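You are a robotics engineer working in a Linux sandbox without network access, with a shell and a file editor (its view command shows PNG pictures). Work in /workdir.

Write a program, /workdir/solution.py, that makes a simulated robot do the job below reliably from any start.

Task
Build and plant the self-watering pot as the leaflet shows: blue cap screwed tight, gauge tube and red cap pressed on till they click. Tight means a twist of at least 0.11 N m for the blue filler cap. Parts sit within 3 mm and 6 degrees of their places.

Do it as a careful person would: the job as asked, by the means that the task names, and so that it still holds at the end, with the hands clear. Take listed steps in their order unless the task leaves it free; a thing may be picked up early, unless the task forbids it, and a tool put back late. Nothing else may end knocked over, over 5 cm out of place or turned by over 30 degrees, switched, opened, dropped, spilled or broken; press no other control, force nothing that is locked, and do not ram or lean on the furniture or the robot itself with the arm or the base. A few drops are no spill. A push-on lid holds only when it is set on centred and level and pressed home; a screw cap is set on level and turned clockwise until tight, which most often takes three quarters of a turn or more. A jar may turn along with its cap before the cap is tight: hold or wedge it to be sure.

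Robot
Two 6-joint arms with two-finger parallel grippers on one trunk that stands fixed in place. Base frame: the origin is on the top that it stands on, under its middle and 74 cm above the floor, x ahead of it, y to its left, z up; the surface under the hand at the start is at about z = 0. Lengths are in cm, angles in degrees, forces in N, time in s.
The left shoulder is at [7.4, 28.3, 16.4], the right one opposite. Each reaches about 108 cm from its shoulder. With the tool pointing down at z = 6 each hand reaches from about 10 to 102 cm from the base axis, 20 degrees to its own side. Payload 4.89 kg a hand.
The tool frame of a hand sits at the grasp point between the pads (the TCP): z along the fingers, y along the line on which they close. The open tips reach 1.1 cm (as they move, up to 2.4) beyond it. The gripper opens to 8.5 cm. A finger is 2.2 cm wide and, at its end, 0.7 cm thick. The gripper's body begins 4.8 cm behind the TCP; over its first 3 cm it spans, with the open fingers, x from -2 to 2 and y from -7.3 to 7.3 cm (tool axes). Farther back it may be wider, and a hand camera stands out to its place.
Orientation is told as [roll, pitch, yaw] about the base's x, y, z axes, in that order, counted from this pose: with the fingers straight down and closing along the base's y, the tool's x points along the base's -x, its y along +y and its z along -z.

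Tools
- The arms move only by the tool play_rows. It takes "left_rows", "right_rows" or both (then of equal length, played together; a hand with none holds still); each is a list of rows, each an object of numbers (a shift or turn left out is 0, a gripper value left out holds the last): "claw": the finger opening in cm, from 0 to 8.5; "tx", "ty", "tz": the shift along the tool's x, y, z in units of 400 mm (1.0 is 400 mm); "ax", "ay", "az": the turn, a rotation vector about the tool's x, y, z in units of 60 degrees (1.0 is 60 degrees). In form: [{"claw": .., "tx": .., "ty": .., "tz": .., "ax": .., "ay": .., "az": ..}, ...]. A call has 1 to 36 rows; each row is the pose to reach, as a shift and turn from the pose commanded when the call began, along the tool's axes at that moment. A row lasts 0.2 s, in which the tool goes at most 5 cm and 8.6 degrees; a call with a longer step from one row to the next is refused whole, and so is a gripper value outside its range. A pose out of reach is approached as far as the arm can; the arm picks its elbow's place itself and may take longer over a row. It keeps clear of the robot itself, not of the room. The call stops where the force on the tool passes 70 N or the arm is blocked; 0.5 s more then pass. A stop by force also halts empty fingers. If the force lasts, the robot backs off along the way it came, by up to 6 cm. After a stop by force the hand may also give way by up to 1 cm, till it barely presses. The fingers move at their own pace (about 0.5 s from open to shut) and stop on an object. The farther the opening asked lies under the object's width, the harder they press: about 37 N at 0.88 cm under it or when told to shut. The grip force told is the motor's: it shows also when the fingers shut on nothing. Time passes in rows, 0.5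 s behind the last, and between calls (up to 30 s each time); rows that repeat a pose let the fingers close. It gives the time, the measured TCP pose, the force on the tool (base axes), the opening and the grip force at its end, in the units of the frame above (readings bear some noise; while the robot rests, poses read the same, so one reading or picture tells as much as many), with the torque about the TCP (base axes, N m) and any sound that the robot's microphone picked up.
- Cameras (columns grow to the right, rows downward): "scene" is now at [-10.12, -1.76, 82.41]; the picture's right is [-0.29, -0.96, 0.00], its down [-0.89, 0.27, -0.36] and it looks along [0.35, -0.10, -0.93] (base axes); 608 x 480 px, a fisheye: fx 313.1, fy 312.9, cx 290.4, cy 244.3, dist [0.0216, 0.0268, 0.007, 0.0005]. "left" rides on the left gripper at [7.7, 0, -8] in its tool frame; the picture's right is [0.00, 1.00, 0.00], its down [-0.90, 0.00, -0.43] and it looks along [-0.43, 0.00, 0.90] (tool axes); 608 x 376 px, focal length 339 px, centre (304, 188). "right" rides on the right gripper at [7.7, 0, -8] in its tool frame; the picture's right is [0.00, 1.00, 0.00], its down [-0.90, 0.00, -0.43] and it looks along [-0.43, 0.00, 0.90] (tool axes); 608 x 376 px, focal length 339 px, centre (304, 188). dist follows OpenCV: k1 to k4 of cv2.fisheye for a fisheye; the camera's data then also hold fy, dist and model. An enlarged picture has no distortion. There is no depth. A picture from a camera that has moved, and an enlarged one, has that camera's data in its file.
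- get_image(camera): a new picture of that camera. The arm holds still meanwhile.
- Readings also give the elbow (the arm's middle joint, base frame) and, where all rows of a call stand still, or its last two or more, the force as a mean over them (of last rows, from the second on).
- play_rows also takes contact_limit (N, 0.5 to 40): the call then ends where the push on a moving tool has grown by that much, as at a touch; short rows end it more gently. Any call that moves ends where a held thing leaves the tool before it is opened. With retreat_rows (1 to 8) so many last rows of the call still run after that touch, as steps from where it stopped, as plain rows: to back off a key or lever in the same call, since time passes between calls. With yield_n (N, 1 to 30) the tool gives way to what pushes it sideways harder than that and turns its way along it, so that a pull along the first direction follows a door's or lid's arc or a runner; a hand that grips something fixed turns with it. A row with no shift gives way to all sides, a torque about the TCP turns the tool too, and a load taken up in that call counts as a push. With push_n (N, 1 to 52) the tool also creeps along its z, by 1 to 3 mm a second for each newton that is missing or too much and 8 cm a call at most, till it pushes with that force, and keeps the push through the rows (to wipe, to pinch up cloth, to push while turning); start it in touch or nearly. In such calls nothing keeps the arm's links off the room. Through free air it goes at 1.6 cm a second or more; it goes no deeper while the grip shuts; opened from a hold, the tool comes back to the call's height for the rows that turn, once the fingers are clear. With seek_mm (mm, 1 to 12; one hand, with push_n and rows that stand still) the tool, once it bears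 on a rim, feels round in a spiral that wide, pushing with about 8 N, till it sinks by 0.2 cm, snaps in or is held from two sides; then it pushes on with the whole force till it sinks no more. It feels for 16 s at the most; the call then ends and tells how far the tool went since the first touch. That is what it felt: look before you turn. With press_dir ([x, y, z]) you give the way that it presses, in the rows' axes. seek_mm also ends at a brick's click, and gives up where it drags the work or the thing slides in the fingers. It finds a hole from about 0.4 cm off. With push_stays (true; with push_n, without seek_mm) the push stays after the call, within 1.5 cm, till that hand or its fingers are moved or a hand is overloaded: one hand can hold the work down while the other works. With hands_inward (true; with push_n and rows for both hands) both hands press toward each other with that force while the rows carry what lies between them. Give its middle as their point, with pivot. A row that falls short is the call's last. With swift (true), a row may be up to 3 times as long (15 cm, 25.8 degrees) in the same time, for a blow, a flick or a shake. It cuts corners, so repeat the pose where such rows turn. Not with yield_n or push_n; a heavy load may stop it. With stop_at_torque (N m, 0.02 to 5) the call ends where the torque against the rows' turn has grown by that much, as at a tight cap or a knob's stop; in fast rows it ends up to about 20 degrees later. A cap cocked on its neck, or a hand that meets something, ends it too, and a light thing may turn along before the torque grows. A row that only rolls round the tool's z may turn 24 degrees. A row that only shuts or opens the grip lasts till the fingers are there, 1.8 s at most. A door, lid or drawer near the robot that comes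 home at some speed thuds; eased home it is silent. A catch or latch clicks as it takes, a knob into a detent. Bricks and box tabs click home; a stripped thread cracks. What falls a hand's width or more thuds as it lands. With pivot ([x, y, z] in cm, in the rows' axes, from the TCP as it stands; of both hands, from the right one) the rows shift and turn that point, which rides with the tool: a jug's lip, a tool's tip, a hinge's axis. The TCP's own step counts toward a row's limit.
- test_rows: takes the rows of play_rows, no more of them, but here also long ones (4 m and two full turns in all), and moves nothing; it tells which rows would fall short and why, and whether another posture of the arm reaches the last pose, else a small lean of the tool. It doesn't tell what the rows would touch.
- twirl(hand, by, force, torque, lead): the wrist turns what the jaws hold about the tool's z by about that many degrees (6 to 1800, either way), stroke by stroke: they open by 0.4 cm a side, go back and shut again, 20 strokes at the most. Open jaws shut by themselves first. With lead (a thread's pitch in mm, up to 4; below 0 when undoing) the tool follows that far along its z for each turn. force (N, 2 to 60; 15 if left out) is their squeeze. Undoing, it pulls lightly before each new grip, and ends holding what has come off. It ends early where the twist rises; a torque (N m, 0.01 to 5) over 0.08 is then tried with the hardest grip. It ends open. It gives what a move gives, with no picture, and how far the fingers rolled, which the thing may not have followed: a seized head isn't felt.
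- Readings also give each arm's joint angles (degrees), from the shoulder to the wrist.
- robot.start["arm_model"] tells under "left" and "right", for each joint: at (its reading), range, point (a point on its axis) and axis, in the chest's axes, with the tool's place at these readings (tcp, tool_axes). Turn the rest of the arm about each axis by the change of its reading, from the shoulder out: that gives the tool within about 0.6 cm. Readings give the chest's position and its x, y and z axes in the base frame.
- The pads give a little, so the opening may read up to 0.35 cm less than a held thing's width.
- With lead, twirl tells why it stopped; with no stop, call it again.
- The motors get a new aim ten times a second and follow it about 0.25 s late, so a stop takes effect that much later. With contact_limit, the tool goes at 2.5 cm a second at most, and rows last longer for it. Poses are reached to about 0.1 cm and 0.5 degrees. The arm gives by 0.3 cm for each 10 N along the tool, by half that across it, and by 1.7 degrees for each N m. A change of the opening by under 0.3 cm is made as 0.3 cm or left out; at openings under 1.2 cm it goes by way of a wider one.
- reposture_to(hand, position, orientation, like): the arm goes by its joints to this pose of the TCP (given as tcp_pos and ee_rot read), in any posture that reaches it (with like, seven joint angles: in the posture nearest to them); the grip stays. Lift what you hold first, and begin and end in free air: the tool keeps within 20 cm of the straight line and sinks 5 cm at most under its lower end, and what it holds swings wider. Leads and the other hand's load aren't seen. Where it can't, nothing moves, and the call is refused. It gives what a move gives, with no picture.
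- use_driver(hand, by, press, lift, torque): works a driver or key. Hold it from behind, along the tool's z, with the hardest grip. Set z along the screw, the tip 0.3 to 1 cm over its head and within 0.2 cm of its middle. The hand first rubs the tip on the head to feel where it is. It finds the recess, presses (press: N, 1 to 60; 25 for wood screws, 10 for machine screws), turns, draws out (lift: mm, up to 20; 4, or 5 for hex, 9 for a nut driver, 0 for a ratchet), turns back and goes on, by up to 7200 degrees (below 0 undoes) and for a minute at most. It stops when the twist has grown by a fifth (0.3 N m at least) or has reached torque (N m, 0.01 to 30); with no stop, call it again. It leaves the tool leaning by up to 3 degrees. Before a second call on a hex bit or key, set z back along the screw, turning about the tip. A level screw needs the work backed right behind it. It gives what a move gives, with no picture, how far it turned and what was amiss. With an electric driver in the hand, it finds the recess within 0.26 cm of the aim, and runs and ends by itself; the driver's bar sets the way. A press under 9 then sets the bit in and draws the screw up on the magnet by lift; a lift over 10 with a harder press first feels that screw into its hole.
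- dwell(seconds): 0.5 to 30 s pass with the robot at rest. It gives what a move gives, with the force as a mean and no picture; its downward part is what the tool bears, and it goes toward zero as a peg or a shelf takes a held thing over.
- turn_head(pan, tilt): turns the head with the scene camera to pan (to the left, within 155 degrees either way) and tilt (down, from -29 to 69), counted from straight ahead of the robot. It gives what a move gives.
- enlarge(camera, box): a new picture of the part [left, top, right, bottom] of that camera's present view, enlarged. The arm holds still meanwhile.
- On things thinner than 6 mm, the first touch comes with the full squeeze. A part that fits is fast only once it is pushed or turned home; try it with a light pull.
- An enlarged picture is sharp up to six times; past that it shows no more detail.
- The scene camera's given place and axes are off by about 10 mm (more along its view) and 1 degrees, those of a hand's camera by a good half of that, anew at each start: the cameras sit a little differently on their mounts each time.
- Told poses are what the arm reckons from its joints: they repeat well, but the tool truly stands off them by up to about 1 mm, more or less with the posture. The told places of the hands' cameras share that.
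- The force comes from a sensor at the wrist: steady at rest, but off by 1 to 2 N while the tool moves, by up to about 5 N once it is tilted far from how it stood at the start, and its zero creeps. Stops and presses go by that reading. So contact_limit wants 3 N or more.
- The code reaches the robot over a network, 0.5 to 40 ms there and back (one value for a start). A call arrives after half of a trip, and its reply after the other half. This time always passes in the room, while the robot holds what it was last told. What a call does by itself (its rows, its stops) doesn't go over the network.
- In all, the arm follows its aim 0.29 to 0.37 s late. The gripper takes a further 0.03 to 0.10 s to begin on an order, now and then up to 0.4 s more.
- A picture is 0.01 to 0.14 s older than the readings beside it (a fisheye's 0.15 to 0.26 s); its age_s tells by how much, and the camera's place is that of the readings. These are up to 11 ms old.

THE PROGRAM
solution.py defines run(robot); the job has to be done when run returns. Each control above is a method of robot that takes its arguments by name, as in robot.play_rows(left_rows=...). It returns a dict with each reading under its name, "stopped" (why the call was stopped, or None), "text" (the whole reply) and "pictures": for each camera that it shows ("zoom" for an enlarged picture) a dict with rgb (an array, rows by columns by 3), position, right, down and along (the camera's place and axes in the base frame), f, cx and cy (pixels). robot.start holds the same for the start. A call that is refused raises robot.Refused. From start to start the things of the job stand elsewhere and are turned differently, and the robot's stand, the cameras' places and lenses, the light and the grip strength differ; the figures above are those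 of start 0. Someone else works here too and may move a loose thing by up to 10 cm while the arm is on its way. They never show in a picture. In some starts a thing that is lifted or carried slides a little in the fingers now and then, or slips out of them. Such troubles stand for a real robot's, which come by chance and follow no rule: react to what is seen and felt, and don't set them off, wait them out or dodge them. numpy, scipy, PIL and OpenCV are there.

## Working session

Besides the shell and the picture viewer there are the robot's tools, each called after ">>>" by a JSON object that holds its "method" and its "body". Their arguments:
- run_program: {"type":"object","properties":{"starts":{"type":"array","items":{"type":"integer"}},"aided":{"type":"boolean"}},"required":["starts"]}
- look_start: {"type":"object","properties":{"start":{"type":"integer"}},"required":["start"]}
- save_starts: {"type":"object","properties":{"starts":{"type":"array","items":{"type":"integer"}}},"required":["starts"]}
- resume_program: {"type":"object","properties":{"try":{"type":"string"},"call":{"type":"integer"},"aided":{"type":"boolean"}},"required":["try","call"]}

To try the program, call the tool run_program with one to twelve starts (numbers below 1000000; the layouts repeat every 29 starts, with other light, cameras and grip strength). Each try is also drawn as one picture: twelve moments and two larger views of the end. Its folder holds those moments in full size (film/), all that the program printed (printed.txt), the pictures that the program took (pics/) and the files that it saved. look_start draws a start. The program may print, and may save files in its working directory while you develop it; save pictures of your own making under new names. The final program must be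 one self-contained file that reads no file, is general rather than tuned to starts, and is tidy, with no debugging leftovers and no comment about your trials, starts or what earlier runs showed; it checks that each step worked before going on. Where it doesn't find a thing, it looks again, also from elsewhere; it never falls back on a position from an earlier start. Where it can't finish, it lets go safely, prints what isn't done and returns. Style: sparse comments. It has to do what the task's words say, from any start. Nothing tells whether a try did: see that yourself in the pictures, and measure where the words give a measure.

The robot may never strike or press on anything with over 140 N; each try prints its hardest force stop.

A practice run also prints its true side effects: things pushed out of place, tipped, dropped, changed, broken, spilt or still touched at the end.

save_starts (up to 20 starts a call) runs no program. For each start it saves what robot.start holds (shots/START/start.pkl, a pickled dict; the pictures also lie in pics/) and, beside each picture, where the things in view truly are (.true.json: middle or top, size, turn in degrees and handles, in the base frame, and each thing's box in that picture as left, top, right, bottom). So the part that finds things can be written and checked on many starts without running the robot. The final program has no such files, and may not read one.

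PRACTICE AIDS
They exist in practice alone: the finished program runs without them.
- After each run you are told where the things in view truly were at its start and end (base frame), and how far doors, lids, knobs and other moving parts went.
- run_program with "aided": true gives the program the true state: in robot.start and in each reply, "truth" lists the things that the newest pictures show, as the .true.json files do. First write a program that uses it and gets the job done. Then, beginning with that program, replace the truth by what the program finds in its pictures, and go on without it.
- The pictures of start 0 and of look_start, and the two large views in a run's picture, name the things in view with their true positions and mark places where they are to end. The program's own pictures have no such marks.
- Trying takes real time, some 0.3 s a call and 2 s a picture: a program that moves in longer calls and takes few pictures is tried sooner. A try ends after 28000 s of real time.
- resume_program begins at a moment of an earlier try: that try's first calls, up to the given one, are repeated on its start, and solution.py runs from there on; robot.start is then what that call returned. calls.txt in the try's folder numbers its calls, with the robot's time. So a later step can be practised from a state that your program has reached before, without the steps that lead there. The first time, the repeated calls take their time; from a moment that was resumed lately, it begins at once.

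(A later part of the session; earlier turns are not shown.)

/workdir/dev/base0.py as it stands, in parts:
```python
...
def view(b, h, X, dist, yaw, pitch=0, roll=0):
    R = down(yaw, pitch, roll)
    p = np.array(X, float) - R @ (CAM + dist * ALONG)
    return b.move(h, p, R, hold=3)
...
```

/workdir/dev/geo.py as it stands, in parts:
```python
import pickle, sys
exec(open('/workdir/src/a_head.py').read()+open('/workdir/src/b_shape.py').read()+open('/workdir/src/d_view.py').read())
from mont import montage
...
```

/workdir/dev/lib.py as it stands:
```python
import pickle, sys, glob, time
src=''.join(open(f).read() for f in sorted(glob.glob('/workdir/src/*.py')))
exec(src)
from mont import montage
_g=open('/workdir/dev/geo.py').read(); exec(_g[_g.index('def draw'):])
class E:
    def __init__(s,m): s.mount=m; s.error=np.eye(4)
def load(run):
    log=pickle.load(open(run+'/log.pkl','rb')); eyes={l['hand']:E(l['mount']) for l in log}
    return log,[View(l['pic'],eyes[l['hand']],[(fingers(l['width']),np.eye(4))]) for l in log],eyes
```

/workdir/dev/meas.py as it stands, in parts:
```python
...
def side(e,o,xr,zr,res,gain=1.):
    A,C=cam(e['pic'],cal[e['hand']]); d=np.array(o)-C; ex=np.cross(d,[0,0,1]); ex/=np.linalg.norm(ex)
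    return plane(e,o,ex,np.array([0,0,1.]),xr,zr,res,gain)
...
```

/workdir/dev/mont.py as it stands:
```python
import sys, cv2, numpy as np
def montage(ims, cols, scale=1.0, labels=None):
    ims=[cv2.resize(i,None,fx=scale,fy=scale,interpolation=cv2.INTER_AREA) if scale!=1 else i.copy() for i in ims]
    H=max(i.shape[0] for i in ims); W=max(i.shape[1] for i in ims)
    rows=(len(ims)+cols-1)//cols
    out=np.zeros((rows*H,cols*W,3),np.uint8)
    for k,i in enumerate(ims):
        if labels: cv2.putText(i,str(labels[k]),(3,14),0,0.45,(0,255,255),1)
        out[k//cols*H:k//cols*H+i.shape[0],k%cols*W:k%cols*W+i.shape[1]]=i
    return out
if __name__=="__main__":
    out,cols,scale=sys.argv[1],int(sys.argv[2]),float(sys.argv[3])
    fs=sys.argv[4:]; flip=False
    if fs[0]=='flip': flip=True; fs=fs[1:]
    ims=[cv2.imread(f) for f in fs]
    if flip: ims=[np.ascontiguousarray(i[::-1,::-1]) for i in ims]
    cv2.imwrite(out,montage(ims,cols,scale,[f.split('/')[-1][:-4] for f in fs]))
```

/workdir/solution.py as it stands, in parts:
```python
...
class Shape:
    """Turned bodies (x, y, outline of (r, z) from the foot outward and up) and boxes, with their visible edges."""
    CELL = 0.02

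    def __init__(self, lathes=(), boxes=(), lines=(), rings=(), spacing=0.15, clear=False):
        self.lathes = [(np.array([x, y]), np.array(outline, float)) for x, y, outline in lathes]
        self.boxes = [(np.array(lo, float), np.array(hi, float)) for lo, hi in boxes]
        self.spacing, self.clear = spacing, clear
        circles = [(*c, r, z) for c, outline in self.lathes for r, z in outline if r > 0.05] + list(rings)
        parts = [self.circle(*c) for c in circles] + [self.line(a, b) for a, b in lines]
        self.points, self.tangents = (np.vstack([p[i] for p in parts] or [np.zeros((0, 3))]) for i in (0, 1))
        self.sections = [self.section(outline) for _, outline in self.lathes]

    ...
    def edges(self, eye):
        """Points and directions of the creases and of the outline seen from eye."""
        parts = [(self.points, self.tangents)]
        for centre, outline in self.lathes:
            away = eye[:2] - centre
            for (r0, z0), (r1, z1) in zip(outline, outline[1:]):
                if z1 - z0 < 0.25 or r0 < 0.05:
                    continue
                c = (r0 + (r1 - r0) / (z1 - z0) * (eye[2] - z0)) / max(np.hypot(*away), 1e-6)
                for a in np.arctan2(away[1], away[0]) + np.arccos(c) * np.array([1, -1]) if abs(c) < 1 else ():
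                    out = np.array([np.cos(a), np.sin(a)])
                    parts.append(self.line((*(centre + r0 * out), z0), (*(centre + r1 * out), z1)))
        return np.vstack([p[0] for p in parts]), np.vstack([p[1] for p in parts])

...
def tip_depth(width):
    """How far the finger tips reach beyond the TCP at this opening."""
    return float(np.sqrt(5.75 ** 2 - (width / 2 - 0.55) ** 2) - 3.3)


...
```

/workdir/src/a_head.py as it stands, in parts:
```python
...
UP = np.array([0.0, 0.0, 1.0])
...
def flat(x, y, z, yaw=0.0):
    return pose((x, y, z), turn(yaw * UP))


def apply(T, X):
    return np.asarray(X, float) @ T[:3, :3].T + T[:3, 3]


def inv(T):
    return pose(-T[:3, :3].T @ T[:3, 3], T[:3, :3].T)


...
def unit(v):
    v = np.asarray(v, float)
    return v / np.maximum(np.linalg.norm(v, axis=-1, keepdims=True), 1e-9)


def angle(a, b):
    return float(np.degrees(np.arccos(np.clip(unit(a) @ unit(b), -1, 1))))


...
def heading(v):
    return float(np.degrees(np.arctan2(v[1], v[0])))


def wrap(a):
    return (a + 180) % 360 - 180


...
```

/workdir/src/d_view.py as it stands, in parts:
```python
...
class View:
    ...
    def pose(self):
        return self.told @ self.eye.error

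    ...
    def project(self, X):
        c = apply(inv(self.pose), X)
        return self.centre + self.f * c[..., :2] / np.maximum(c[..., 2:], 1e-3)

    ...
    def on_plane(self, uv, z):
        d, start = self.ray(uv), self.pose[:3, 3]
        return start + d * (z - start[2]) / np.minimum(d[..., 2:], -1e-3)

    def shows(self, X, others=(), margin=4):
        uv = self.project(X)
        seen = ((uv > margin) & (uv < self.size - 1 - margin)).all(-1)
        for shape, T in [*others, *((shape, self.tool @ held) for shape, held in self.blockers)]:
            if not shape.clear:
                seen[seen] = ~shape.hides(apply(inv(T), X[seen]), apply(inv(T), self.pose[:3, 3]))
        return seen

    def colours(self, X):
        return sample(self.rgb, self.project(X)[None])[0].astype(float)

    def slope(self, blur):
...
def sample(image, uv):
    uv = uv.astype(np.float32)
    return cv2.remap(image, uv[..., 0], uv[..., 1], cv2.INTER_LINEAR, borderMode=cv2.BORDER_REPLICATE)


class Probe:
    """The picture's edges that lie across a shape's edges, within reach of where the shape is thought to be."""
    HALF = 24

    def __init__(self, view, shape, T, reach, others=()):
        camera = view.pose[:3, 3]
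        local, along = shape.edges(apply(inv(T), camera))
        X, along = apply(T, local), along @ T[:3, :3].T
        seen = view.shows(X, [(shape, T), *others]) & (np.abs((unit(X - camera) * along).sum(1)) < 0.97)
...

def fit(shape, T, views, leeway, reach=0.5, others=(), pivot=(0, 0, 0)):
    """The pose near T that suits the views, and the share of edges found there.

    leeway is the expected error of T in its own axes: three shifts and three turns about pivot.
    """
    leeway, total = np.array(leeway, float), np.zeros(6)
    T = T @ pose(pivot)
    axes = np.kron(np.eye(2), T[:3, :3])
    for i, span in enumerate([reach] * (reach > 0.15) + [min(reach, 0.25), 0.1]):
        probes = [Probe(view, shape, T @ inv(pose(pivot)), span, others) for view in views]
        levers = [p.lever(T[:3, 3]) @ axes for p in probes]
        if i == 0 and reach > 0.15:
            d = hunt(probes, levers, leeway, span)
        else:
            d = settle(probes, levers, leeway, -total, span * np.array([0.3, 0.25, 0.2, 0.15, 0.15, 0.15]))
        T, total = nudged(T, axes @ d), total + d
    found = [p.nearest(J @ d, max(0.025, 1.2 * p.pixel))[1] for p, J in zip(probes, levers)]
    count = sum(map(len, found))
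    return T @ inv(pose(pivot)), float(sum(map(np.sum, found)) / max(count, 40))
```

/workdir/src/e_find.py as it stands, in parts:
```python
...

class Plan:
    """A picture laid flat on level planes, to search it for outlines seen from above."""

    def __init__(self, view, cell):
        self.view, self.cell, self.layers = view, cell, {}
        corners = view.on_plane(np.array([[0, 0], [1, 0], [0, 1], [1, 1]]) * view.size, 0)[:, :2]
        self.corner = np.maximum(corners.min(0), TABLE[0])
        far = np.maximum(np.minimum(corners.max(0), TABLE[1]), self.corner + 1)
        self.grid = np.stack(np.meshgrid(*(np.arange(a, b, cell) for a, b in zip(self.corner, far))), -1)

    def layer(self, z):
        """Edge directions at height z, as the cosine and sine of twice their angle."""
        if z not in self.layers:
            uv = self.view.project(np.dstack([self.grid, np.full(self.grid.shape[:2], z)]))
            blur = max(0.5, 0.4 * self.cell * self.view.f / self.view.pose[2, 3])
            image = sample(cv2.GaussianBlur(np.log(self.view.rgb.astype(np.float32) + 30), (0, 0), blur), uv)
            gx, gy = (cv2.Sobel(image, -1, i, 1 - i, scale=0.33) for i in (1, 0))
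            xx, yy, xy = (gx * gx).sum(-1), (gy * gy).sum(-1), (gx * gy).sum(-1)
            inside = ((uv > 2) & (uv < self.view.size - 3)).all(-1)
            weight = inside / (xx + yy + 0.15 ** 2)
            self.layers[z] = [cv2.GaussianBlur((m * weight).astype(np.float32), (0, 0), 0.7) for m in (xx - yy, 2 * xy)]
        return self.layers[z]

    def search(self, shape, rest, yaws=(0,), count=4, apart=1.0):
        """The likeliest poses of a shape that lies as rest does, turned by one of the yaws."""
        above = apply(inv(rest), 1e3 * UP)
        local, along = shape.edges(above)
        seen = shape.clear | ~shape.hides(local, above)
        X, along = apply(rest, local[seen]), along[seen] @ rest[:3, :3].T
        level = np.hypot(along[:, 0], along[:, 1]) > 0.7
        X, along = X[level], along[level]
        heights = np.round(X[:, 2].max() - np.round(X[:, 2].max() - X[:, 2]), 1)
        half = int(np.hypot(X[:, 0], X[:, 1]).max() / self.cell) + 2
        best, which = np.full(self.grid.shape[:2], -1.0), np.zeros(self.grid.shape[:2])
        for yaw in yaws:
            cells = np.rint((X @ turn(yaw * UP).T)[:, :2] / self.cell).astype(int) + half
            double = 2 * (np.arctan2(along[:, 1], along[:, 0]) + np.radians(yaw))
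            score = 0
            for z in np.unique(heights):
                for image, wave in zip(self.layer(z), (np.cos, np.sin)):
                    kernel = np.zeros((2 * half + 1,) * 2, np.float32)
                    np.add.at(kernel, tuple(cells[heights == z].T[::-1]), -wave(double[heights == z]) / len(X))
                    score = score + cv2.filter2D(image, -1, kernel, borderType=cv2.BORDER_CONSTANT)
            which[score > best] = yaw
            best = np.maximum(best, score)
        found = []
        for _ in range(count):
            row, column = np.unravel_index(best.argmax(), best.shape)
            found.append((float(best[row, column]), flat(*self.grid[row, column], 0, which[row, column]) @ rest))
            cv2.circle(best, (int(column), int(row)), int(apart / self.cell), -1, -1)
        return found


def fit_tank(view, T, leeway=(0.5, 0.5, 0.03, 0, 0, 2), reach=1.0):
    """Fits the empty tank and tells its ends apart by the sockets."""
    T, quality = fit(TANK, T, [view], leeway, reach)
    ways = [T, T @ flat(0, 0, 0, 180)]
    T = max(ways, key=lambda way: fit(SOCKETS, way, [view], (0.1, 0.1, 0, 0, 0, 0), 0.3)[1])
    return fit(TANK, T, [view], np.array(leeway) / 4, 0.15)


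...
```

View /tmp/m.png

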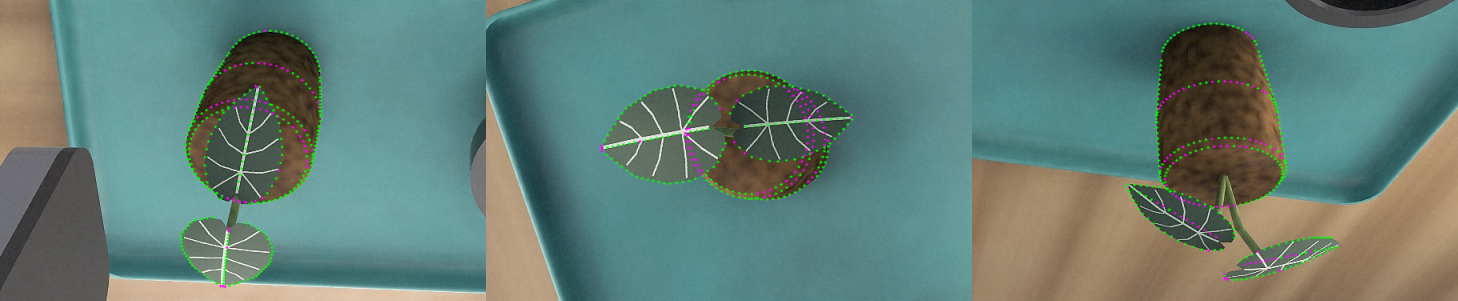

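```bash
cd /workdir; cat > src/b_shape.py <<'E'


# ---------------------------------------------------------------- shapes

class Shape:
    """Turned bodies (x, y, outline of (r, z) from the foot outward and up) and boxes, with their visible edges.

    paint is the colour (see tint) that the shape has between two heights.
    """
    CELL = 0.02

    def __init__(self, lathes=(), boxes=(), lines=(), rings=(), spacing=0.1, clear=False, paint=None):
        self.lathes = [(np.array([x, y]), np.array(outline, float)) for x, y, outline in lathes]
        self.boxes = [(np.array(lo, float), np.array(hi, float)) for lo, hi in boxes]
        self.spacing, self.clear, self.paint = spacing, clear, paint
        creases = [(*centre, *b) for centre, outline in self.lathes
                   for a, b, c in zip(np.roll(outline, 1, 0), outline, np.roll(outline, -1, 0))
                   if b[0] > 0.05 and angle(b - a, c - b) > 20]
        parts = [self.circle(*c) for c in [*creases, *rings]] + [self.line(a, b) for a, b in lines]
        self.points, self.tangents = (np.vstack([p[i] for p in parts] or [np.zeros((0, 3))]) for i in (0, 1))
        self.sections = [self.section(outline) for _, outline in self.lathes]

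    def circle(self, x, y, r, z):
        a = np.linspace(0, 2 * np.pi, int(np.clip(6.3 * r / self.spacing, 8, 90)), endpoint=False)
        return np.c_[x + r * np.cos(a), y + r * np.sin(a), 0 * a + z], np.c_[-np.sin(a), np.cos(a), 0 * a]

    def line(self, a, b):
        a, b = np.array(a, float), np.array(b, float)
        n = max(1, int(np.linalg.norm(b - a) / self.spacing))
        return a + np.outer((np.arange(n) + 0.5) / n, b - a), np.tile(unit(b - a), (n, 1))

    def section(self, outline):
        cells = np.round((outline + (0, 0.2 - outline[:, 1].min())) / self.CELL).astype(np.int32)
        grid = np.zeros(cells.max(0)[::-1] + 10, np.uint8)
        cv2.fillPoly(grid, [cells], 1)
        return cv2.erode(grid, np.ones((3, 3), np.uint8)) > 0

    @cached_property
    def cloud(self):
        """Points all over the surface."""
        parts = [self.points]
        for centre, outline in self.lathes:
            for a, b in zip(outline, np.roll(outline, -1, 0)):
                parts += [self.circle(*centre, r, z)[0] for r, z in between(a, b, 0.2) if r > 0.05]
        for lo, hi in self.boxes:
            grid = np.stack(np.meshgrid(*(between(a, b, 0.25) for a, b in zip(lo, hi))), -1).reshape(-1, 3)
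            parts.append(grid[((grid == lo) | (grid == hi)).any(1) & ~self.contains(grid)])
        return np.vstack(parts)

    @cached_property
    def ball(self):
        """The middle and the radius of a ball around the shape."""
        middle = (self.cloud.min(0) + self.cloud.max(0)) / 2
        return middle, float(np.linalg.norm(self.cloud - middle, axis=1).max())

    def painted(self, eye, count=200):
        """Points of the painted part that can be seen from eye."""
        X = self.cloud[(self.cloud[:, 2] >= self.paint[1]) & (self.cloud[:, 2] <= self.paint[2])]
        X = np.random.default_rng(0).permutation(X)[:3 * count]
        return X[~self.hides(X, eye)][:count]

    def edges(self, eye):
        """Points and directions of the creases and of the outline seen from eye."""
        parts = [(self.points, self.tangents)]
        for centre, outline in self.lathes:
            away = eye[:2] - centre
            for (r0, z0), (r1, z1) in zip(outline, outline[1:]):
                if z1 - z0 < 0.25 or r0 < 0.05:
                    continue
                c = (r0 + (r1 - r0) / (z1 - z0) * (eye[2] - z0)) / max(np.hypot(*away), 1e-6)
                for a in np.arctan2(away[1], away[0]) + np.arccos(c) * np.array([1, -1]) if abs(c) < 1 else ():
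                    out = np.array([np.cos(a), np.sin(a)])
                    parts.append(self.line((*(centre + r0 * out), z0), (*(centre + r1 * out), z1)))
        return np.vstack([p[0] for p in parts]), np.vstack([p[1] for p in parts])

    def contains(self, X):
        inside = np.zeros(X.shape[:-1], bool)
        for (centre, outline), grid in zip(self.lathes, self.sections):
            r = np.hypot(X[..., 0] - centre[0], X[..., 1] - centre[1]) / self.CELL + 0.5
            z = (X[..., 2] + 0.2 - outline[:, 1].min()) / self.CELL + 0.5
            near = (r < grid.shape[1]) & (z >= 0) & (z < grid.shape[0])
            inside[near] |= grid[z[near].astype(int), r[near].astype(int)]
        for lo, hi in self.boxes:
            within = True
            for i in range(3):
                within = within & (X[..., i] > lo[i] + 0.03) & (X[..., i] < hi[i] - 0.03)
            inside |= within
        return inside

    def hides(self, X, eye):
        steps = np.r_[np.arange(0.06, 1.5, 0.07), np.arange(1.5, 6, 0.14), np.arange(6, 18, 0.3)]
        return self.contains((X[:, None] + unit(eye - X)[:, None] * steps[:, None]).astype(np.float32)).any(1)


def between(a, b, step):
    return np.linspace(a, b, int(np.linalg.norm(np.subtract(b, a)) / step) + 2)


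def tip_depth(width):
    """How far the finger tips reach beyond the TCP at this opening."""
    return float(np.sqrt(5.75 ** 2 - (width / 2 - 0.55) ** 2) - 3.3)


def hand_boxes(width):
    """The half of the hand at positive y, from the pad to the wrist, as corners in the tool's axes."""
    y, tip = width / 2, tip_depth(width)
    return np.array([((-1.1, y, tip - 3.8), (1.1, y + 0.75, tip)),
                     ((-0.8, y + 0.7, tip - 4.2), (0.8, y + 1.35, tip - 0.65)),
                     ((-1.5, y + 0.2, tip - 5), (1.5, y + 1.7, tip - 3.7)),
                     ((-1.9, 0.7 * y, -9.5), (1.9, y + 3.4, tip - 4.2)),
                     ((-1.9, y, -9.5), (1.9, min(7.5, y + 4.7), tip - 5.2)),
                     ((-1.9, 0, -10), (1.9, 7.5, -4.8)),
                     ((-5.6, 0, -16), (3.9, 3.9, -8.2)),
                     ((3.8, 0, -12.6), (10, 1.5, -8)),
                     ((-8, 0, -30), (8, 8, -16))])


def fingers(width):
    boxes = hand_boxes(width)[:5] + np.array([[-0.08], [0.08]])
    return Shape(boxes=[*boxes, *np.sort(boxes * (1, -1, 1), axis=1)])
E
cat > src/c_kit.py <<'E'


# ---------------------------------------------------------------- the kit

def turned(outline, **more):
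    return Shape([(0, 0, outline)], **more)


def rectangle(x, y, z):
    corners = [(x, y, z), (-x, y, z), (-x, -y, z), (x, -y, z)]
    return list(zip(corners, corners[1:] + corners[:1]))


def walls(outer, inner, top):
    (X, Y), (x, y) = outer, inner
    return [((-X, -Y, 0), (X, -y, top)), ((-X, y, 0), (X, Y, top)), ((-X, -Y, 0), (-x, Y, top)), ((x, -Y, 0), (X, Y, top))]


def leaf(stalk, tip, half):
    stalk, rib = np.array(stalk), np.subtract(tip, stalk)
    rim = [(0, 0.3), (0.1, 0.77), (0.3, 1), (0.5, 0.98), (0.75, 0.71), (1, 0)]
    sides = [[stalk + t * rib + w * s * unit(np.cross(rib, UP)) for t, w in rim] for s in (half, -half)]
    return [(stalk + 0.1 * rib, tip)] + [piece for side in sides for piece in zip(side, side[1:])]


WHITE, YELLOW, GREY, BLACK = (0, -0.02, 5.4), (0.2, -0.8, 4.9), (-0.03, 0.04, 4.6), (0, 0, 4.2)
GREEN, BLUE, RED = (-0.4, -0.46, 4.75), (-0.36, 0.48, 4.6), (0.9, -0.1, 4.6)
WOOD, SOIL = (0.22, -0.38, 5.0), (0.25, -0.35, 3.9)

TANK_RIM, TRAY_FLOOR = 5.6, 0.4
POT_AT, GAUGE_AT, FILLER_AT = (-4.0, 0.0), (2.0, 2.8), (5.2, -2.0)
TANK_SOCKETS = [(*POT_AT, [(0.95, 0.6), (0.95, 1.7), (0.69, 1.7), (0.55, 1.52), (0.55, 0.6)]),
                (*GAUGE_AT, [(1.29, 0.6), (1.29, 1.8), (1.02, 1.8), (0.89, 1.55), (0.89, 0.6)])]
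TANK_WALLS = (walls((8.5, 5.25), (7.9, 4.65), 5.4) + walls((8.5, 5.25), (8.1, 4.85), TANK_RIM)
              + [((x - 0.5, y - 0.5, 0), (x + 0.5, y + 0.5, 4.5)) for (x, y, _), _ in rectangle(7.4, 4.15, 0)])
TANK_LINES = (rectangle(8.5, 5.25, TANK_RIM) + rectangle(8.1, 4.85, TANK_RIM) + rectangle(7.9, 4.65, 5.4)
              + [(a, (*a[:2], 0.4)) for a, _ in rectangle(8.5, 5.25, TANK_RIM)])
DECK_COLLARS = [(*POT_AT, [(2.9, 0), (2.9, 1.1), (2.66, 1.1), (2.54, 0.98), (2.54, -0.5)]),
                (*GAUGE_AT, [(0.63, 0), (0.63, 0.8), (0.5, 0.95), (0.36, 0.95), (0.36, -0.5)]),
                (*FILLER_AT, [(1.13, 0), (1.13, 1.2), (0.86, 1.2), (0.76, 1.1), (0.76, -0.5)])]
DECK_PLATE = [((-7.8, -4.55, -0.5), (7.8, 4.55, 0))]
LEAVES = leaf((0, -0.05, 7.41), (-0.63, -3.52, 6.14), 1.12) + leaf((0, -0.1, 8.17), (0.7, 4.14, 6.59), 1.4)

TANK = Shape(TANK_SOCKETS, TANK_WALLS, TANK_LINES, spacing=0.25)
SOCKETS = Shape(TANK_SOCKETS, TANK_WALLS)
DECK = Shape(DECK_COLLARS, DECK_PLATE, rectangle(7.8, 4.55, 0) + rectangle(7.8, 4.55, -0.5), spacing=0.25,
             paint=(GREY, -0.5, 1.2))
COLLARS = Shape(DECK_COLLARS, DECK_PLATE)
WICK = turned([(0, 0), (0.41, 0), (0.5, 0.13), (0.5, 2.67), (0.41, 2.8), (0, 2.8)], spacing=0.07, paint=(WHITE, 0, 2.8))
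FLOAT = turned([(0, 0), (0.7, 0), (0.8, 0.15), (0.8, 2.25), (0.71, 2.4), (0.165, 2.4), (0.165, 7.2), (0.08, 7.5), (0, 7.5)],
               paint=(YELLOW, 0, 2.4))
STRAINER = turned([(0, 0), (0.62, 0), (0.7, 0.1), (0.7, 2.4), (1.08, 2.4), (1.08, 3.3), (0.62, 3.3), (0.62, 2.4), (0, 2.4)],
                  paint=(GREEN, 2.5, 3.3))
BLUE_CAP = turned([(1.17, 0), (1.49, 0), (1.49, 2.14), (1.35, 2.3), (0, 2.3), (0, 2.05), (1.17, 2.05)], paint=(BLUE, 0, 2.3))
TUBE = turned([(0.92, 0), (0.92, 4.88), (0.84, 5.0), (0.67, 5.0), (0.67, 0)], clear=True,
              rings=[(0, 0, 0.92, 2.97), (0, 0, 0.92, 3.79)])
RED_CAP = turned([(0.95, 0), (1.22, 0), (1.22, 1.2), (1.05, 1.4), (0, 1.4), (0, 1.1), (0.95, 1.1)], paint=(RED, 0, 1.4))
POT = turned([(0.56, 0), (2.1, 0), (2.47, 3.1), (2.8, 3.1), (2.8, 4.3), (2.26, 4.3), (2.15, 4.2), (1.82, 0.5), (0.56, 0.5)],
             spacing=0.2, paint=(BLACK, 0, 4.3))
PLANT = turned([(0, 0), (1.71, 0), (2.05, 2.7), (2.05, 4.85), (1.9, 5.05), (0, 5.05)], lines=LEAVES, spacing=0.2,
               paint=(SOIL, 0, 5.05))
TRAY = Shape(lines=rectangle(14.5, 12.5, 1.6) + rectangle(14.2, 12.2, 1.6), spacing=0.3)
HOLDERS = [turned([(bore + 0.62, 0), (bore + 0.62, h), (bore + 0.1, h), (bore, h - 0.1), (bore, 0)], paint=(WOOD, h, h))
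           for bore, h in ((0.58, 0.9), (0.78, 1.0), (0.88, 1.0), (0.98, 1.2))]
TABLE = np.array([(8.0, -62.0), (66.0, 62.0)])
E
python3 - <<'E'
s=open('/workdir/src/d_view.py').read()
s=s.replace('''    def colours(self, X):
        return sample(self.rgb, self.project(X)[None])[0].astype(float)
''','''    def painted(self, shape, T, others=()):
        """How well the picture has the shape's colour where the shape would show, from 0 to 1."""
        X = apply(T, shape.painted(apply(inv(T), self.pose[:3, 3]))) if shape.paint else np.zeros((0, 3))
        X = X[self.shows(X, others)]
        return float(likeness(sample(self.rgb, self.project(X)[None]), shape.paint[0]).mean()) if len(X) else 1.0
''')
s=s.replace('''class Probe:''','''def tint(rgb):
    """Redness and blueness against green, and brightness, all on a log scale."""
    r, g, b = np.moveaxis(np.log(rgb.astype(np.float32) + 12), -1, 0)
    return np.stack([r - g, b - g, (r + g + b) / 3], -1)


def likeness(rgb, colour):
    spread = 0.1 + 0.22 * np.hypot(*colour[:2])
    return np.exp(-0.5 * (((tint(rgb) - colour) / (spread, spread, 0.55)) ** 2).sum(-1)).astype(np.float32)


class Probe:''')
s=s.replace('''def fit(shape, T, views, leeway, reach=0.5, others=(), pivot=(0, 0, 0)):
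    """The pose near T that suits the views, and the share of edges found there.

    leeway is the expected error of T in its own axes: three shifts and three turns about pivot.
    """
    leeway, total = np.array(leeway, float), np.zeros(6)
    T = T @ pose(pivot)
    axes = np.kron(np.eye(2), T[:3, :3])
''','''def fit(shape, T, views, leeway, reach=0.5, others=(), pivot=(0, 0, 0), axes=np.eye(3)):
    """The pose near T that suits the views, and the share of edges found there.

    leeway is the expected error of T: three shifts along these axes and three turns about them at pivot.
    """
    leeway, total = np.array(leeway, float), np.zeros(6)
    T = T @ pose(pivot)
    axes = np.kron(np.eye(2), axes)
''')
open('/workdir/src/d_view.py','w').write(s)
s=open('/workdir/src/e_find.py').read()
i=s.index('class Plan'); j=s.index('def fit_tank')
s=s[:i]+'''class Plan:
    """A picture laid flat on level planes, to search it for shapes seen from above."""

    def __init__(self, view, cell):
        self.view, self.cell, self.layers = view, cell, {}
        corners = view.on_plane(np.array([[0, 0], [1, 0], [0, 1], [1, 1]]) * view.size, 0)[:, :2]
        near = np.maximum(corners.min(0), TABLE[0])
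        far = np.maximum(np.minimum(corners.max(0), TABLE[1]), near + 1)
        self.grid = np.stack(np.meshgrid(*(np.arange(a, b, cell) for a, b in zip(near, far))), -1)
        blur = max(0.5, 0.4 * cell * view.f / view.pose[2, 3])
        self.rgb = cv2.GaussianBlur(view.rgb.astype(np.float32), (0, 0), blur)

    def layer(self, z, kind):
        """At height z, the likeness to a colour, or the cosine or sine of twice the edges' angle."""
        if z not in self.layers:
            uv = self.view.project(np.dstack([self.grid, np.full(self.grid.shape[:2], z)]))
            rgb = sample(self.rgb, uv)
            gx, gy = (cv2.Sobel(np.log(rgb + 30), -1, i, 1 - i, scale=0.33) for i in (1, 0))
            xx, yy, xy = (gx * gx).sum(-1), (gy * gy).sum(-1), (gx * gy).sum(-1)
            weight = ((uv > 2) & (uv < self.view.size - 3)).all(-1) / (xx + yy + 0.15 ** 2)
            waves = [cv2.GaussianBlur((m * weight).astype(np.float32), (0, 0), 0.7) for m in (yy - xx, -2 * xy)]
            self.layers[z] = {"rgb": rgb, "cos": waves[0], "sin": waves[1]}
        layer = self.layers[z]
        if kind not in layer:
            layer[kind] = likeness(layer["rgb"], kind)
        return layer[kind]

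    def mean(self, X, weights, kind):
        """The weighted mean of a layer over the points X, for every shift of them."""
        heights = np.round(X[:, 2].max() - np.round(X[:, 2].max() - X[:, 2]), 1)
        cells = np.rint(X[:, :2] / self.cell).astype(int)
        half, total = np.abs(cells).max(), 0
        for z in np.unique(heights):
            kernel = np.zeros((2 * half + 1,) * 2, np.float32)
            np.add.at(kernel, tuple(cells[heights == z].T[::-1] + half), weights[heights == z] / len(X))
            total = total + cv2.filter2D(self.layer(z, kind), -1, kernel, borderType=cv2.BORDER_CONSTANT)
        return total

    def search(self, shape, rest, yaws=(0,), count=4, apart=1.0):
        """The likeliest poses, with their scores, of a shape that lies as rest does, turned by one of the yaws."""
        above = apply(inv(rest), 1e3 * UP)
        local, along = shape.edges(above)
        along = along @ rest[:3, :3].T
        seen = (shape.clear | ~shape.hides(local, above)) & (np.abs(along[:, 2]) < 0.7)
        local, double = local[seen], 2 * np.arctan2(along[seen, 1], along[seen, 0])
        patch = shape.painted(above) if shape.paint else ()
        best, which = np.full(self.grid.shape[:2], -1.0), np.zeros(self.grid.shape[:2])
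        for yaw in yaws:
            T, phase = flat(0, 0, 0, yaw) @ rest, double + 2 * np.radians(yaw)
            score = self.mean(apply(T, local), np.cos(phase), "cos") + self.mean(apply(T, local), np.sin(phase), "sin")
            if len(patch):
                score = score * self.mean(apply(T, patch), np.ones(len(patch)), shape.paint[0])
            which[score > best] = yaw
            best = np.maximum(best, score)
        found = []
        for _ in range(count):
            row, column = np.unravel_index(best.argmax(), best.shape)
            found.append((float(best[row, column]), flat(*self.grid[row, column], 0, which[row, column]) @ rest))
            cv2.circle(best, (int(column), int(row)), int(apart / self.cell), -1, -1)
        return found


'''+s[j:]
open('/workdir/src/e_find.py','w').write(s)
E
cd dev; cat > t_f.py <<'E'
from lib import *
P={'clay wick':WICK,'yellow float':FLOAT,'clear gauge tube':TUBE,'grey deck':DECK,'blue planter tray':TRAY,'green strainer':STRAINER,'blue filler cap':BLUE_CAP,'red gauge cap':RED_CAP,'black inner pot':POT,'baby alocasia':PLANT,'teal planter tray':TRAY}
res={k:[] for k in P}; tm={k:0 for k in P}
for s in (1,3,8,10,17,21,22,24,26,27):
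    run=f'../runs/007_start{s}'; log,V,eyes=load(run); truth=pickle.load(open(run+'/truth.pkl','rb')); err=pickle.load(open(run+'/err.pkl','rb'))
    for h in eyes:
        if (s,h) not in ((17,'left'),(27,'right')): eyes[h].error=err[h]
    fine=[Plan(v,.125) for v in V[:2]]; coarse=[Plan(v,.25) for v in V[:2]]
    for i,(n,sh) in enumerate(P.items()):
        if n not in truth: continue
        t=truth[n]; t0=time.time(); k=int(i>4)
        if sh is DECK: c=coarse[k].search(sh,flat(0,0,1.7),range(0,360,5),4,5)
        elif sh is TRAY: c=coarse[k].search(sh,flat(0,0,0),range(-6,7,2),4,5)
        elif sh is PLANT: c=coarse[k].search(sh,flat(0,0,.4),range(0,360,10),4,3)
        else: c=fine[k].search(sh,flat(0,0,.3),count=8,apart=1.5)
        tm[n]+=time.time()-t0
        d=[np.hypot(*(T[:2,3]-t['centre'][:2])) for _,T in c]; r=int(np.argmin(d))
        ok=d[r]<1.2
        res[n].append('%d:%.2f/%.2f'%(r if ok else -1,c[r][0],c[0 if r else 1][0])+('(%.0f)'%wrap(heading(c[r][1][:3,0])-t['yaw']) if sh in (DECK,PLANT) else ''))
    if s in (1,10,21,26):
      for k in (0,1): print(s,k,[[(round(a,2),*T[:2,3].round(0).astype(int).tolist()) for a,T in fine[k].search(H,flat(0,0,.4),count=3,apart=2)] for H in HOLDERS])
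for n in P: print(n,'%.1fs'%(tm[n]/10),*res[n])
E
python3 t_f.py
```

```text
1 0 [[(0.23, 23, 38), (0.19, 23, 32), (0.16, 25, 46)], [(0.28, 23, 32), (0.23, 23, 38), (0.22, 23, 25)], [(0.28, 23, 32), (0.24, 23, 25), (0.18, 31, -4)], [(0.31, 23, 32), (0.28, 23, 25), (0.18, 31, -4)]]
1 1 [[(0.51, 23, -20), (0.18, 31, 4), (0.17, 32, -12)], [(0.61, 23, -20), (0.19, 28, -40), (0.18, 32, -12)], [(0.49, 23, -20), (0.19, 28, -40), (0.18, 31, 3)], [(0.4, 23, -20), (0.19, 31, 3), (0.18, 28, -40)]]
10 0 [[(0.34, 28, 27), (0.21, 30, 41), (0.18, 28, 33)], [(0.34, 28, 27), (0.18, 29, 41), (0.15, 27, 41)], [(0.35, 28, 27), (0.17, 29, 41), (0.15, 26, 41)], [(0.33, 28, 27), (0.17, 29, 41), (0.16, 27, 41)]]
10 1 [[(0.45, 28, -25), (0.13, 36, -17), (0.12, 39, -4)], [(0.51, 28, -25), (0.16, 39, -4), (0.12, 36, -17)], [(0.41, 28, -25), (0.13, 39, -4), (0.11, 37, -17)], [(0.32, 28, -25), (0.14, 39, -4), (0.12, 33, -17)]]
21 0 [[(0.22, 23, 32), (0.15, 23, 38), (0.14, 25, 46)], [(0.27, 23, 32), (0.15, 23, 26), (0.14, 23, 39)], [(0.27, 23, 32), (0.16, 23, 26), (0.12, 22, 46)], [(0.27, 23, 32), (0.17, 23, 26), (0.12, 22, 47)]]
21 1 [[(0.35, 23, -20), (0.12, 31, -40), (0.11, 43, -55)], [(0.37, 23, -20), (0.14, 19, -45), (0.12, 43, -55)], [(0.3, 23, -20), (0.13, 30, -42), (0.13, 19, -45)], [(0.24, 23, -20), (0.15, 30, -42), (0.12, 43, -54)]]
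26 0 [[(0.29, 28, 32), (0.17, 28, 38), (0.15, 28, 26)], [(0.31, 28, 32), (0.2, 28, 26), (0.15, 28, 38)], [(0.32, 28, 32), (0.2, 28, 26), (0.11, 26, 46)], [(0.3, 28, 32), (0.2, 28, 25), (0.12, 26, 46)]]
26 1 [[(0.46, 28, -20), (0.14, 22, -12), (0.14, 35, 2)], [(0.55, 28, -20), (0.14, 35, 2), (0.12, 23, -12)], [(0.45, 28, -20), (0.15, 35, 2), (0.13, 23, -12)], [(0.34, 28, -20), (0.14, 35, 2), (0.12, 23, -12)]]
clay wick 0.1s 0:0.27/0.22 0:0.30/0.18 0:0.27/0.25 0:0.47/0.26 0:0.45/0.23 0:0.39/0.24 0:0.27/0.14 0:0.33/0.18 0:0.38/0.20 0:0.33/0.22
yellow float 0.2s 0:0.28/0.05 0:0.23/0.03 0:0.37/0.05 0:0.34/0.04 0:0.28/0.03 0:0.26/0.03 0:0.38/0.05 0:0.35/0.04 0:0.39/0.03 0:0.37/0.04
clear gauge tube 0.2s 2:0.36/0.52 1:0.38/0.66 1:0.44/0.53 3:0.29/0.61 3:0.37/0.57 7:0.27/0.45 1:0.44/0.54 1:0.48/0.53 2:0.47/0.56 1:0.51/0.62
grey deck 1.6s 0:0.42/0.23(0) 0:0.41/0.15(1) 0:0.33/0.17(-2) 0:0.41/0.21(-2) 0:0.36/0.22(-2) 0:0.43/0.14(-2) 0:0.38/0.17(2) 0:0.36/0.19(-2) 0:0.40/0.18(0) 0:0.41/0.17(1)
blue planter tray 0.1s 0:0.79/0.34 0:0.83/0.39 0:0.75/0.39 0:0.86/0.44 -1:0.60/0.34 0:0.83/0.40 0:0.82/0.41 0:0.75/0.34 0:0.83/0.38 0:0.80/0.40
green strainer 0.1s 0:0.47/0.05 0:0.47/0.05 0:0.57/0.05 0:0.60/0.04 0:0.30/0.04 0:0.35/0.05 0:0.40/0.05 0:0.59/0.06 0:0.57/0.04 0:0.66/0.07
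blue filler cap 0.1s 0:0.32/0.02 0:0.49/0.03 0:0.35/0.02 0:0.61/0.05 0:0.44/0.05 0:0.42/0.04 0:0.35/0.02 0:0.52/0.03 0:0.36/0.03 0:0.37/0.04
red gauge cap 0.1s 0:0.38/0.02 0:0.46/0.02 0:0.45/0.04 0:0.45/0.03 0:0.38/0.02 0:0.45/0.03 0:0.25/0.03 0:0.39/0.04 0:0.46/0.04 0:0.51/0.03
black inner pot 0.2s 0:0.31/0.10 0:0.36/0.12 0:0.34/0.09 0:0.39/0.17 0:0.37/0.11 0:0.34/0.15 0:0.38/0.10 0:0.42/0.13 0:0.38/0.11 0:0.35/0.18
baby alocasia 1.0s -1:0.20/0.19(10) -1:0.17/0.17(-159) -1:0.18/0.19(-170) -1:0.17/0.18(0) -1:0.20/0.23(-160) -1:0.13/0.13(-170) -1:0.16/0.18(10) -1:0.15/0.15(-160) -1:0.18/0.19(0) -1:0.16/0.17(-170)
teal planter tray 0.1s 0:0.83/0.39 0:0.82/0.45 0:0.84/0.46 0:0.86/0.47 0:0.82/0.40 0:0.81/0.39 0:0.80/0.46 0:0.85/0.46 0:0.86/0.46 0:0.86/0.46
```

```bash
cd /workdir/dev; wc -l ../src/*.py; cat > t_f2.py <<'E'
from lib import *
D=[]
for s in (1,3,8,10,17,21,22,24,26,27):
    run=f'../runs/007_start{s}'; log,V,eyes=load(run); truth=pickle.load(open(run+'/truth.pkl','rb')); err=pickle.load(open(run+'/err.pkl','rb'))
    for h in eyes:
        if (s,h) not in ((17,'left'),(27,'right')): eyes[h].error=err[h]
    D.append((s,log,V,truth))
for paint,cell in ((None,.2),(((-.1,-.2,4.2),5,9),.2),(((0,-.25,4.1),5,9),.2),(((0,-.25,4.1),5,9),.15)):
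    PLANT.paint=paint; out=[]; t0=time.time()
    for s,log,V,truth in D:
        t=truth['baby alocasia']; c=Plan(V[1],cell).search(PLANT,flat(0,0,.4),range(0,360,10),4,3)
        d=[np.hypot(*(T[:2,3]-t['centre'][:2])) for _,T in c]; r=int(np.argmin(d))
        out.append('%d:%.2f/%.2f(%.0f)'%(r if d[r]<1.2 else -1,c[r][0],c[0 if r else 1][0],wrap(heading(c[r][1][:3,0])-t['yaw'])))
    print(paint,cell,'%.1f'%((time.time()-t0)/10),*out)
# zoom verification: right and wrong hypotheses
ims=[]
for s,log,V,truth in D:
    if s in (17,27): continue
    z={l['tag']:v for l,v in zip(log,V)}; t=truth['clear gauge tube']; row=[]
    for tag,n in (('clear gauge tube','clear gauge tube'),('yellow float','yellow float'),('wick','clay wick'),('green strainer','green strainer')):
        T0=flat(*truth[n]['centre'][:2],truth[n]['foot_top_z'][0]); v=z[tag]
        hs=[fit(H,T0,[v],(.3,.3,0,0,0,0),.8) for H in HOLDERS]; k=int(np.argmax([h[1] for h in hs]))
        T,q=fit(TUBE,T0,[v],(.3,.3,0,0,0,0),.8,[(HOLDERS[3],hs[k][0])])
        row.append('%s H%d %.2f p%.2f tube %.2f |'%(tag[:6],k,hs[k][1],v.painted(HOLDERS[k],hs[k][0]),q))
    print(s,*row)
E
python3 t_f2.py
```

```text
   79 ../src/a_head.py
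  120 ../src/b_shape.py
   65 ../src/c_kit.py
  175 ../src/d_view.py
   89 ../src/e_find.py
  100 ../src/f_arm.py
  628 total
None 0.2 1.4 0:0.37/0.34(0) 0:0.34/0.31(1) 1:0.36/0.37(0) 0:0.35/0.34(0) 0:0.36/0.32(0) 0:0.37/0.33(0) 0:0.35/0.33(0) 1:0.35/0.35(0) 0:0.36/0.33(0) -1:0.34/0.35(0)
((-0.1, -0.2, 4.2), 5, 9) 0.2 2.3 0:0.18/0.08(0) 0:0.16/0.09(1) 0:0.15/0.09(0) 0:0.15/0.10(0) 0:0.17/0.09(0) 0:0.16/0.07(0) 0:0.16/0.08(0) 0:0.15/0.08(0) 0:0.17/0.08(0) 0:0.15/0.07(0)
((0, -0.25, 4.1), 5, 9) 0.2 2.1 0:0.15/0.09(0) 1:0.12/0.12(1) 0:0.14/0.10(0) 0:0.11/0.11(0) 0:0.13/0.10(0) -1:0.14/0.15(-170) 0:0.15/0.08(0) 1:0.13/0.13(0) 0:0.15/0.09(0) -1:0.13/0.11(0)
((0, -0.25, 4.1), 5, 9) 0.15 3.0 0:0.19/0.09(0) 0:0.13/0.11(1) 0:0.15/0.10(0) 0:0.14/0.10(0) 0:0.15/0.09(0) -1:0.13/0.14(0) 0:0.17/0.07(0) 0:0.13/0.11(0) 0:0.15/0.09(0) -1:0.15/0.10(0)
1 clear  H3 0.75 p0.57 tube 0.57 | yellow H2 0.72 p0.63 tube 0.14 | wick H0 0.70 p0.59 tube 0.15 | green  H0 0.49 p0.16 tube 0.24 |
3 clear  H3 0.78 p0.43 tube 0.63 | yellow H2 0.74 p0.49 tube 0.33 | wick H0 0.77 p0.47 tube 0.17 | green  H3 0.25 p0.33 tube 0.23 |
8 clear  H3 0.72 p0.62 tube 0.43 | yellow H2 0.76 p0.71 tube 0.29 | wick H0 0.73 p0.65 tube 0.22 | green  H0 0.48 p0.01 tube 0.24 |
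10 clear  H3 0.67 p0.47 tube 0.51 | yellow H2 0.69 p0.59 tube 0.28 | wick H0 0.71 p0.48 tube 0.23 | green  H0 0.45 p0.00 tube 0.20 |
21 clear  H3 0.77 p0.46 tube 0.56 | yellow H2 0.70 p0.55 tube 0.28 | wick H0 0.76 p0.46 tube 0.17 | green  H3 0.27 p0.25 tube 0.24 |
22 clear  H3 0.72 p0.65 tube 0.44 | yellow H2 0.72 p0.69 tube 0.43 | wick H0 0.70 p0.63 tube 0.22 | green  H3 0.24 p0.45 tube 0.24 |
24 clear  H3 0.76 p0.55 tube 0.50 | yellow H2 0.80 p0.64 tube 0.28 | wick H0 0.75 p0.54 tube 0.18 | green  H0 0.44 p0.00 tube 0.22 |
26 clear  H3 0.72 p0.46 tube 0.48 | yellow H2 0.73 p0.57 tube 0.42 | wick H0 0.72 p0.46 tube 0.20 | green  H0 0.49 p0.01 tube 0.25 |
```

```bash
cd /workdir; sed -n '/^def run/,$p' runs/007_start1/solution.py; grep -n "" runs/008_start8/calls.txt | tail -5; tail -12 runs/008_start8/printed.txt | cut -c1-900
```

```text
def run(robot):
    rig = Rig(robot); L, R = Arm(rig, "left"), Arm(rig, "right")
    def snap(a, tag, *k):
        v = a.picture(*k)
        LOG.append(dict(tag=tag, hand=a.name, pic=dict(rgb=v.rgb, f=v.f, cx=v.centre[0] + .5, cy=v.centre[1] + .5, position=v.told[:3, 3], right=v.told[:3, 0], down=v.told[:3, 1], along=v.told[:3, 2]), pose=(a.tool[:3, 3], a.tool[:3, :3]), width=a.width, mount=a.mount))
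    def go(a, T):
        r = a.move(T)
        if r: print(a.name, T[:3, 3].round(1), r)
    for a in (L, R): go(a, shifted(a.tool, (0, 0, 37 - a.tool[2, 3])))
    for a in (L, R):
        go(a, a.eyeing(np.array([34, a.side * 30, 0]), 46, 0, 25)); snap(a, "side")
    for a in (L, R):
        go(a, a.eyeing(np.array([33, 0, 0]), 46, 0, 25)); snap(a, "mid")
        c = np.array(rig.truth["pot tank"]["centre"]) + (0, 0, 1.5)
        for yaw, lean, d in ((-a.side * 120, 0, 29), (-a.side * 30, 20, 27), (a.side * 60, 0, 29)):
            go(a, a.eyeing(c, d, yaw, lean)); snap(a, "cal"); snap(a, "calz", c, 11)
        go(a, a.eyeing(np.array([34, a.side * 30, 0]), 46, 0, 25))
        for n in (("yellow float", "clear gauge tube", "wick", "grey deck") if a is L else ("green strainer", "blue filler cap", "red gauge cap", "black inner pot", "baby alocasia")):
            if n == "wick": snap(a, n, np.array(rig.truth["yellow float"]["centre"]) + (0, 6, -2.5), 4)
            elif n in rig.truth: snap(a, n, np.array(rig.truth[n]["centre"]), 10 if "deck" in n else 5)
    pickle.dump(LOG, open("log.pkl", "wb")); pickle.dump(rig.truth, open("truth.pkl", "wb"))
34:34 59.4 s play_rows
35:35 60.9 s play_rows
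36:36 62.3 s play_rows
37:37 66.7 s play_rows
38:38 69.0 s play_rows
right_contact_force: [-0.1, -0.2, 1.8]
right_moment: [0.02, 0.0, 0.0]
right_width: 0.0
right_grasp_force: 25.4
right_joint angles: [44.8, 11.2, 0.0, 132.3, 143.6, 89.7, 44.7]
right_elbow: [11.4, -35.7, 58.11]
right joints allow a turn about the tool's z of: [130.0, -220.0]
chest position: [0.01, -0.01, 16.4]
chest axes: [[1.0, 0.0, 0.0], [0.0, 1.0, 0.0], [0.0, 0.0, 1.0]]
head pan, tilt: [7.2, 52.9]
stopped in row 19 (right hand): the force on the tool changed by as much as was asked; the commanded pose now lies on the row's line, as far along as the tool got
dict_keys(['stopped', 'text', 'time', 'left_tcp_pos', 'left_ee_rot', 'left_contact_force', 'left_moment', 'left_width', 'left_grasp_force', 'left_joint angles', 'left_elbow', 'right_tcp_pos', 'right_ee_rot', 'right_contact_force', 'right_moment', 'right_width', 'right_grasp_force', 'right_joint angles', 'right_elbow', "right joints allow a turn about the tool's z of", 'chest position', 'chest axes', 'head pan, tilt', 'stopped in row 19 (right hand)', 'truth', 'pictures'])
```

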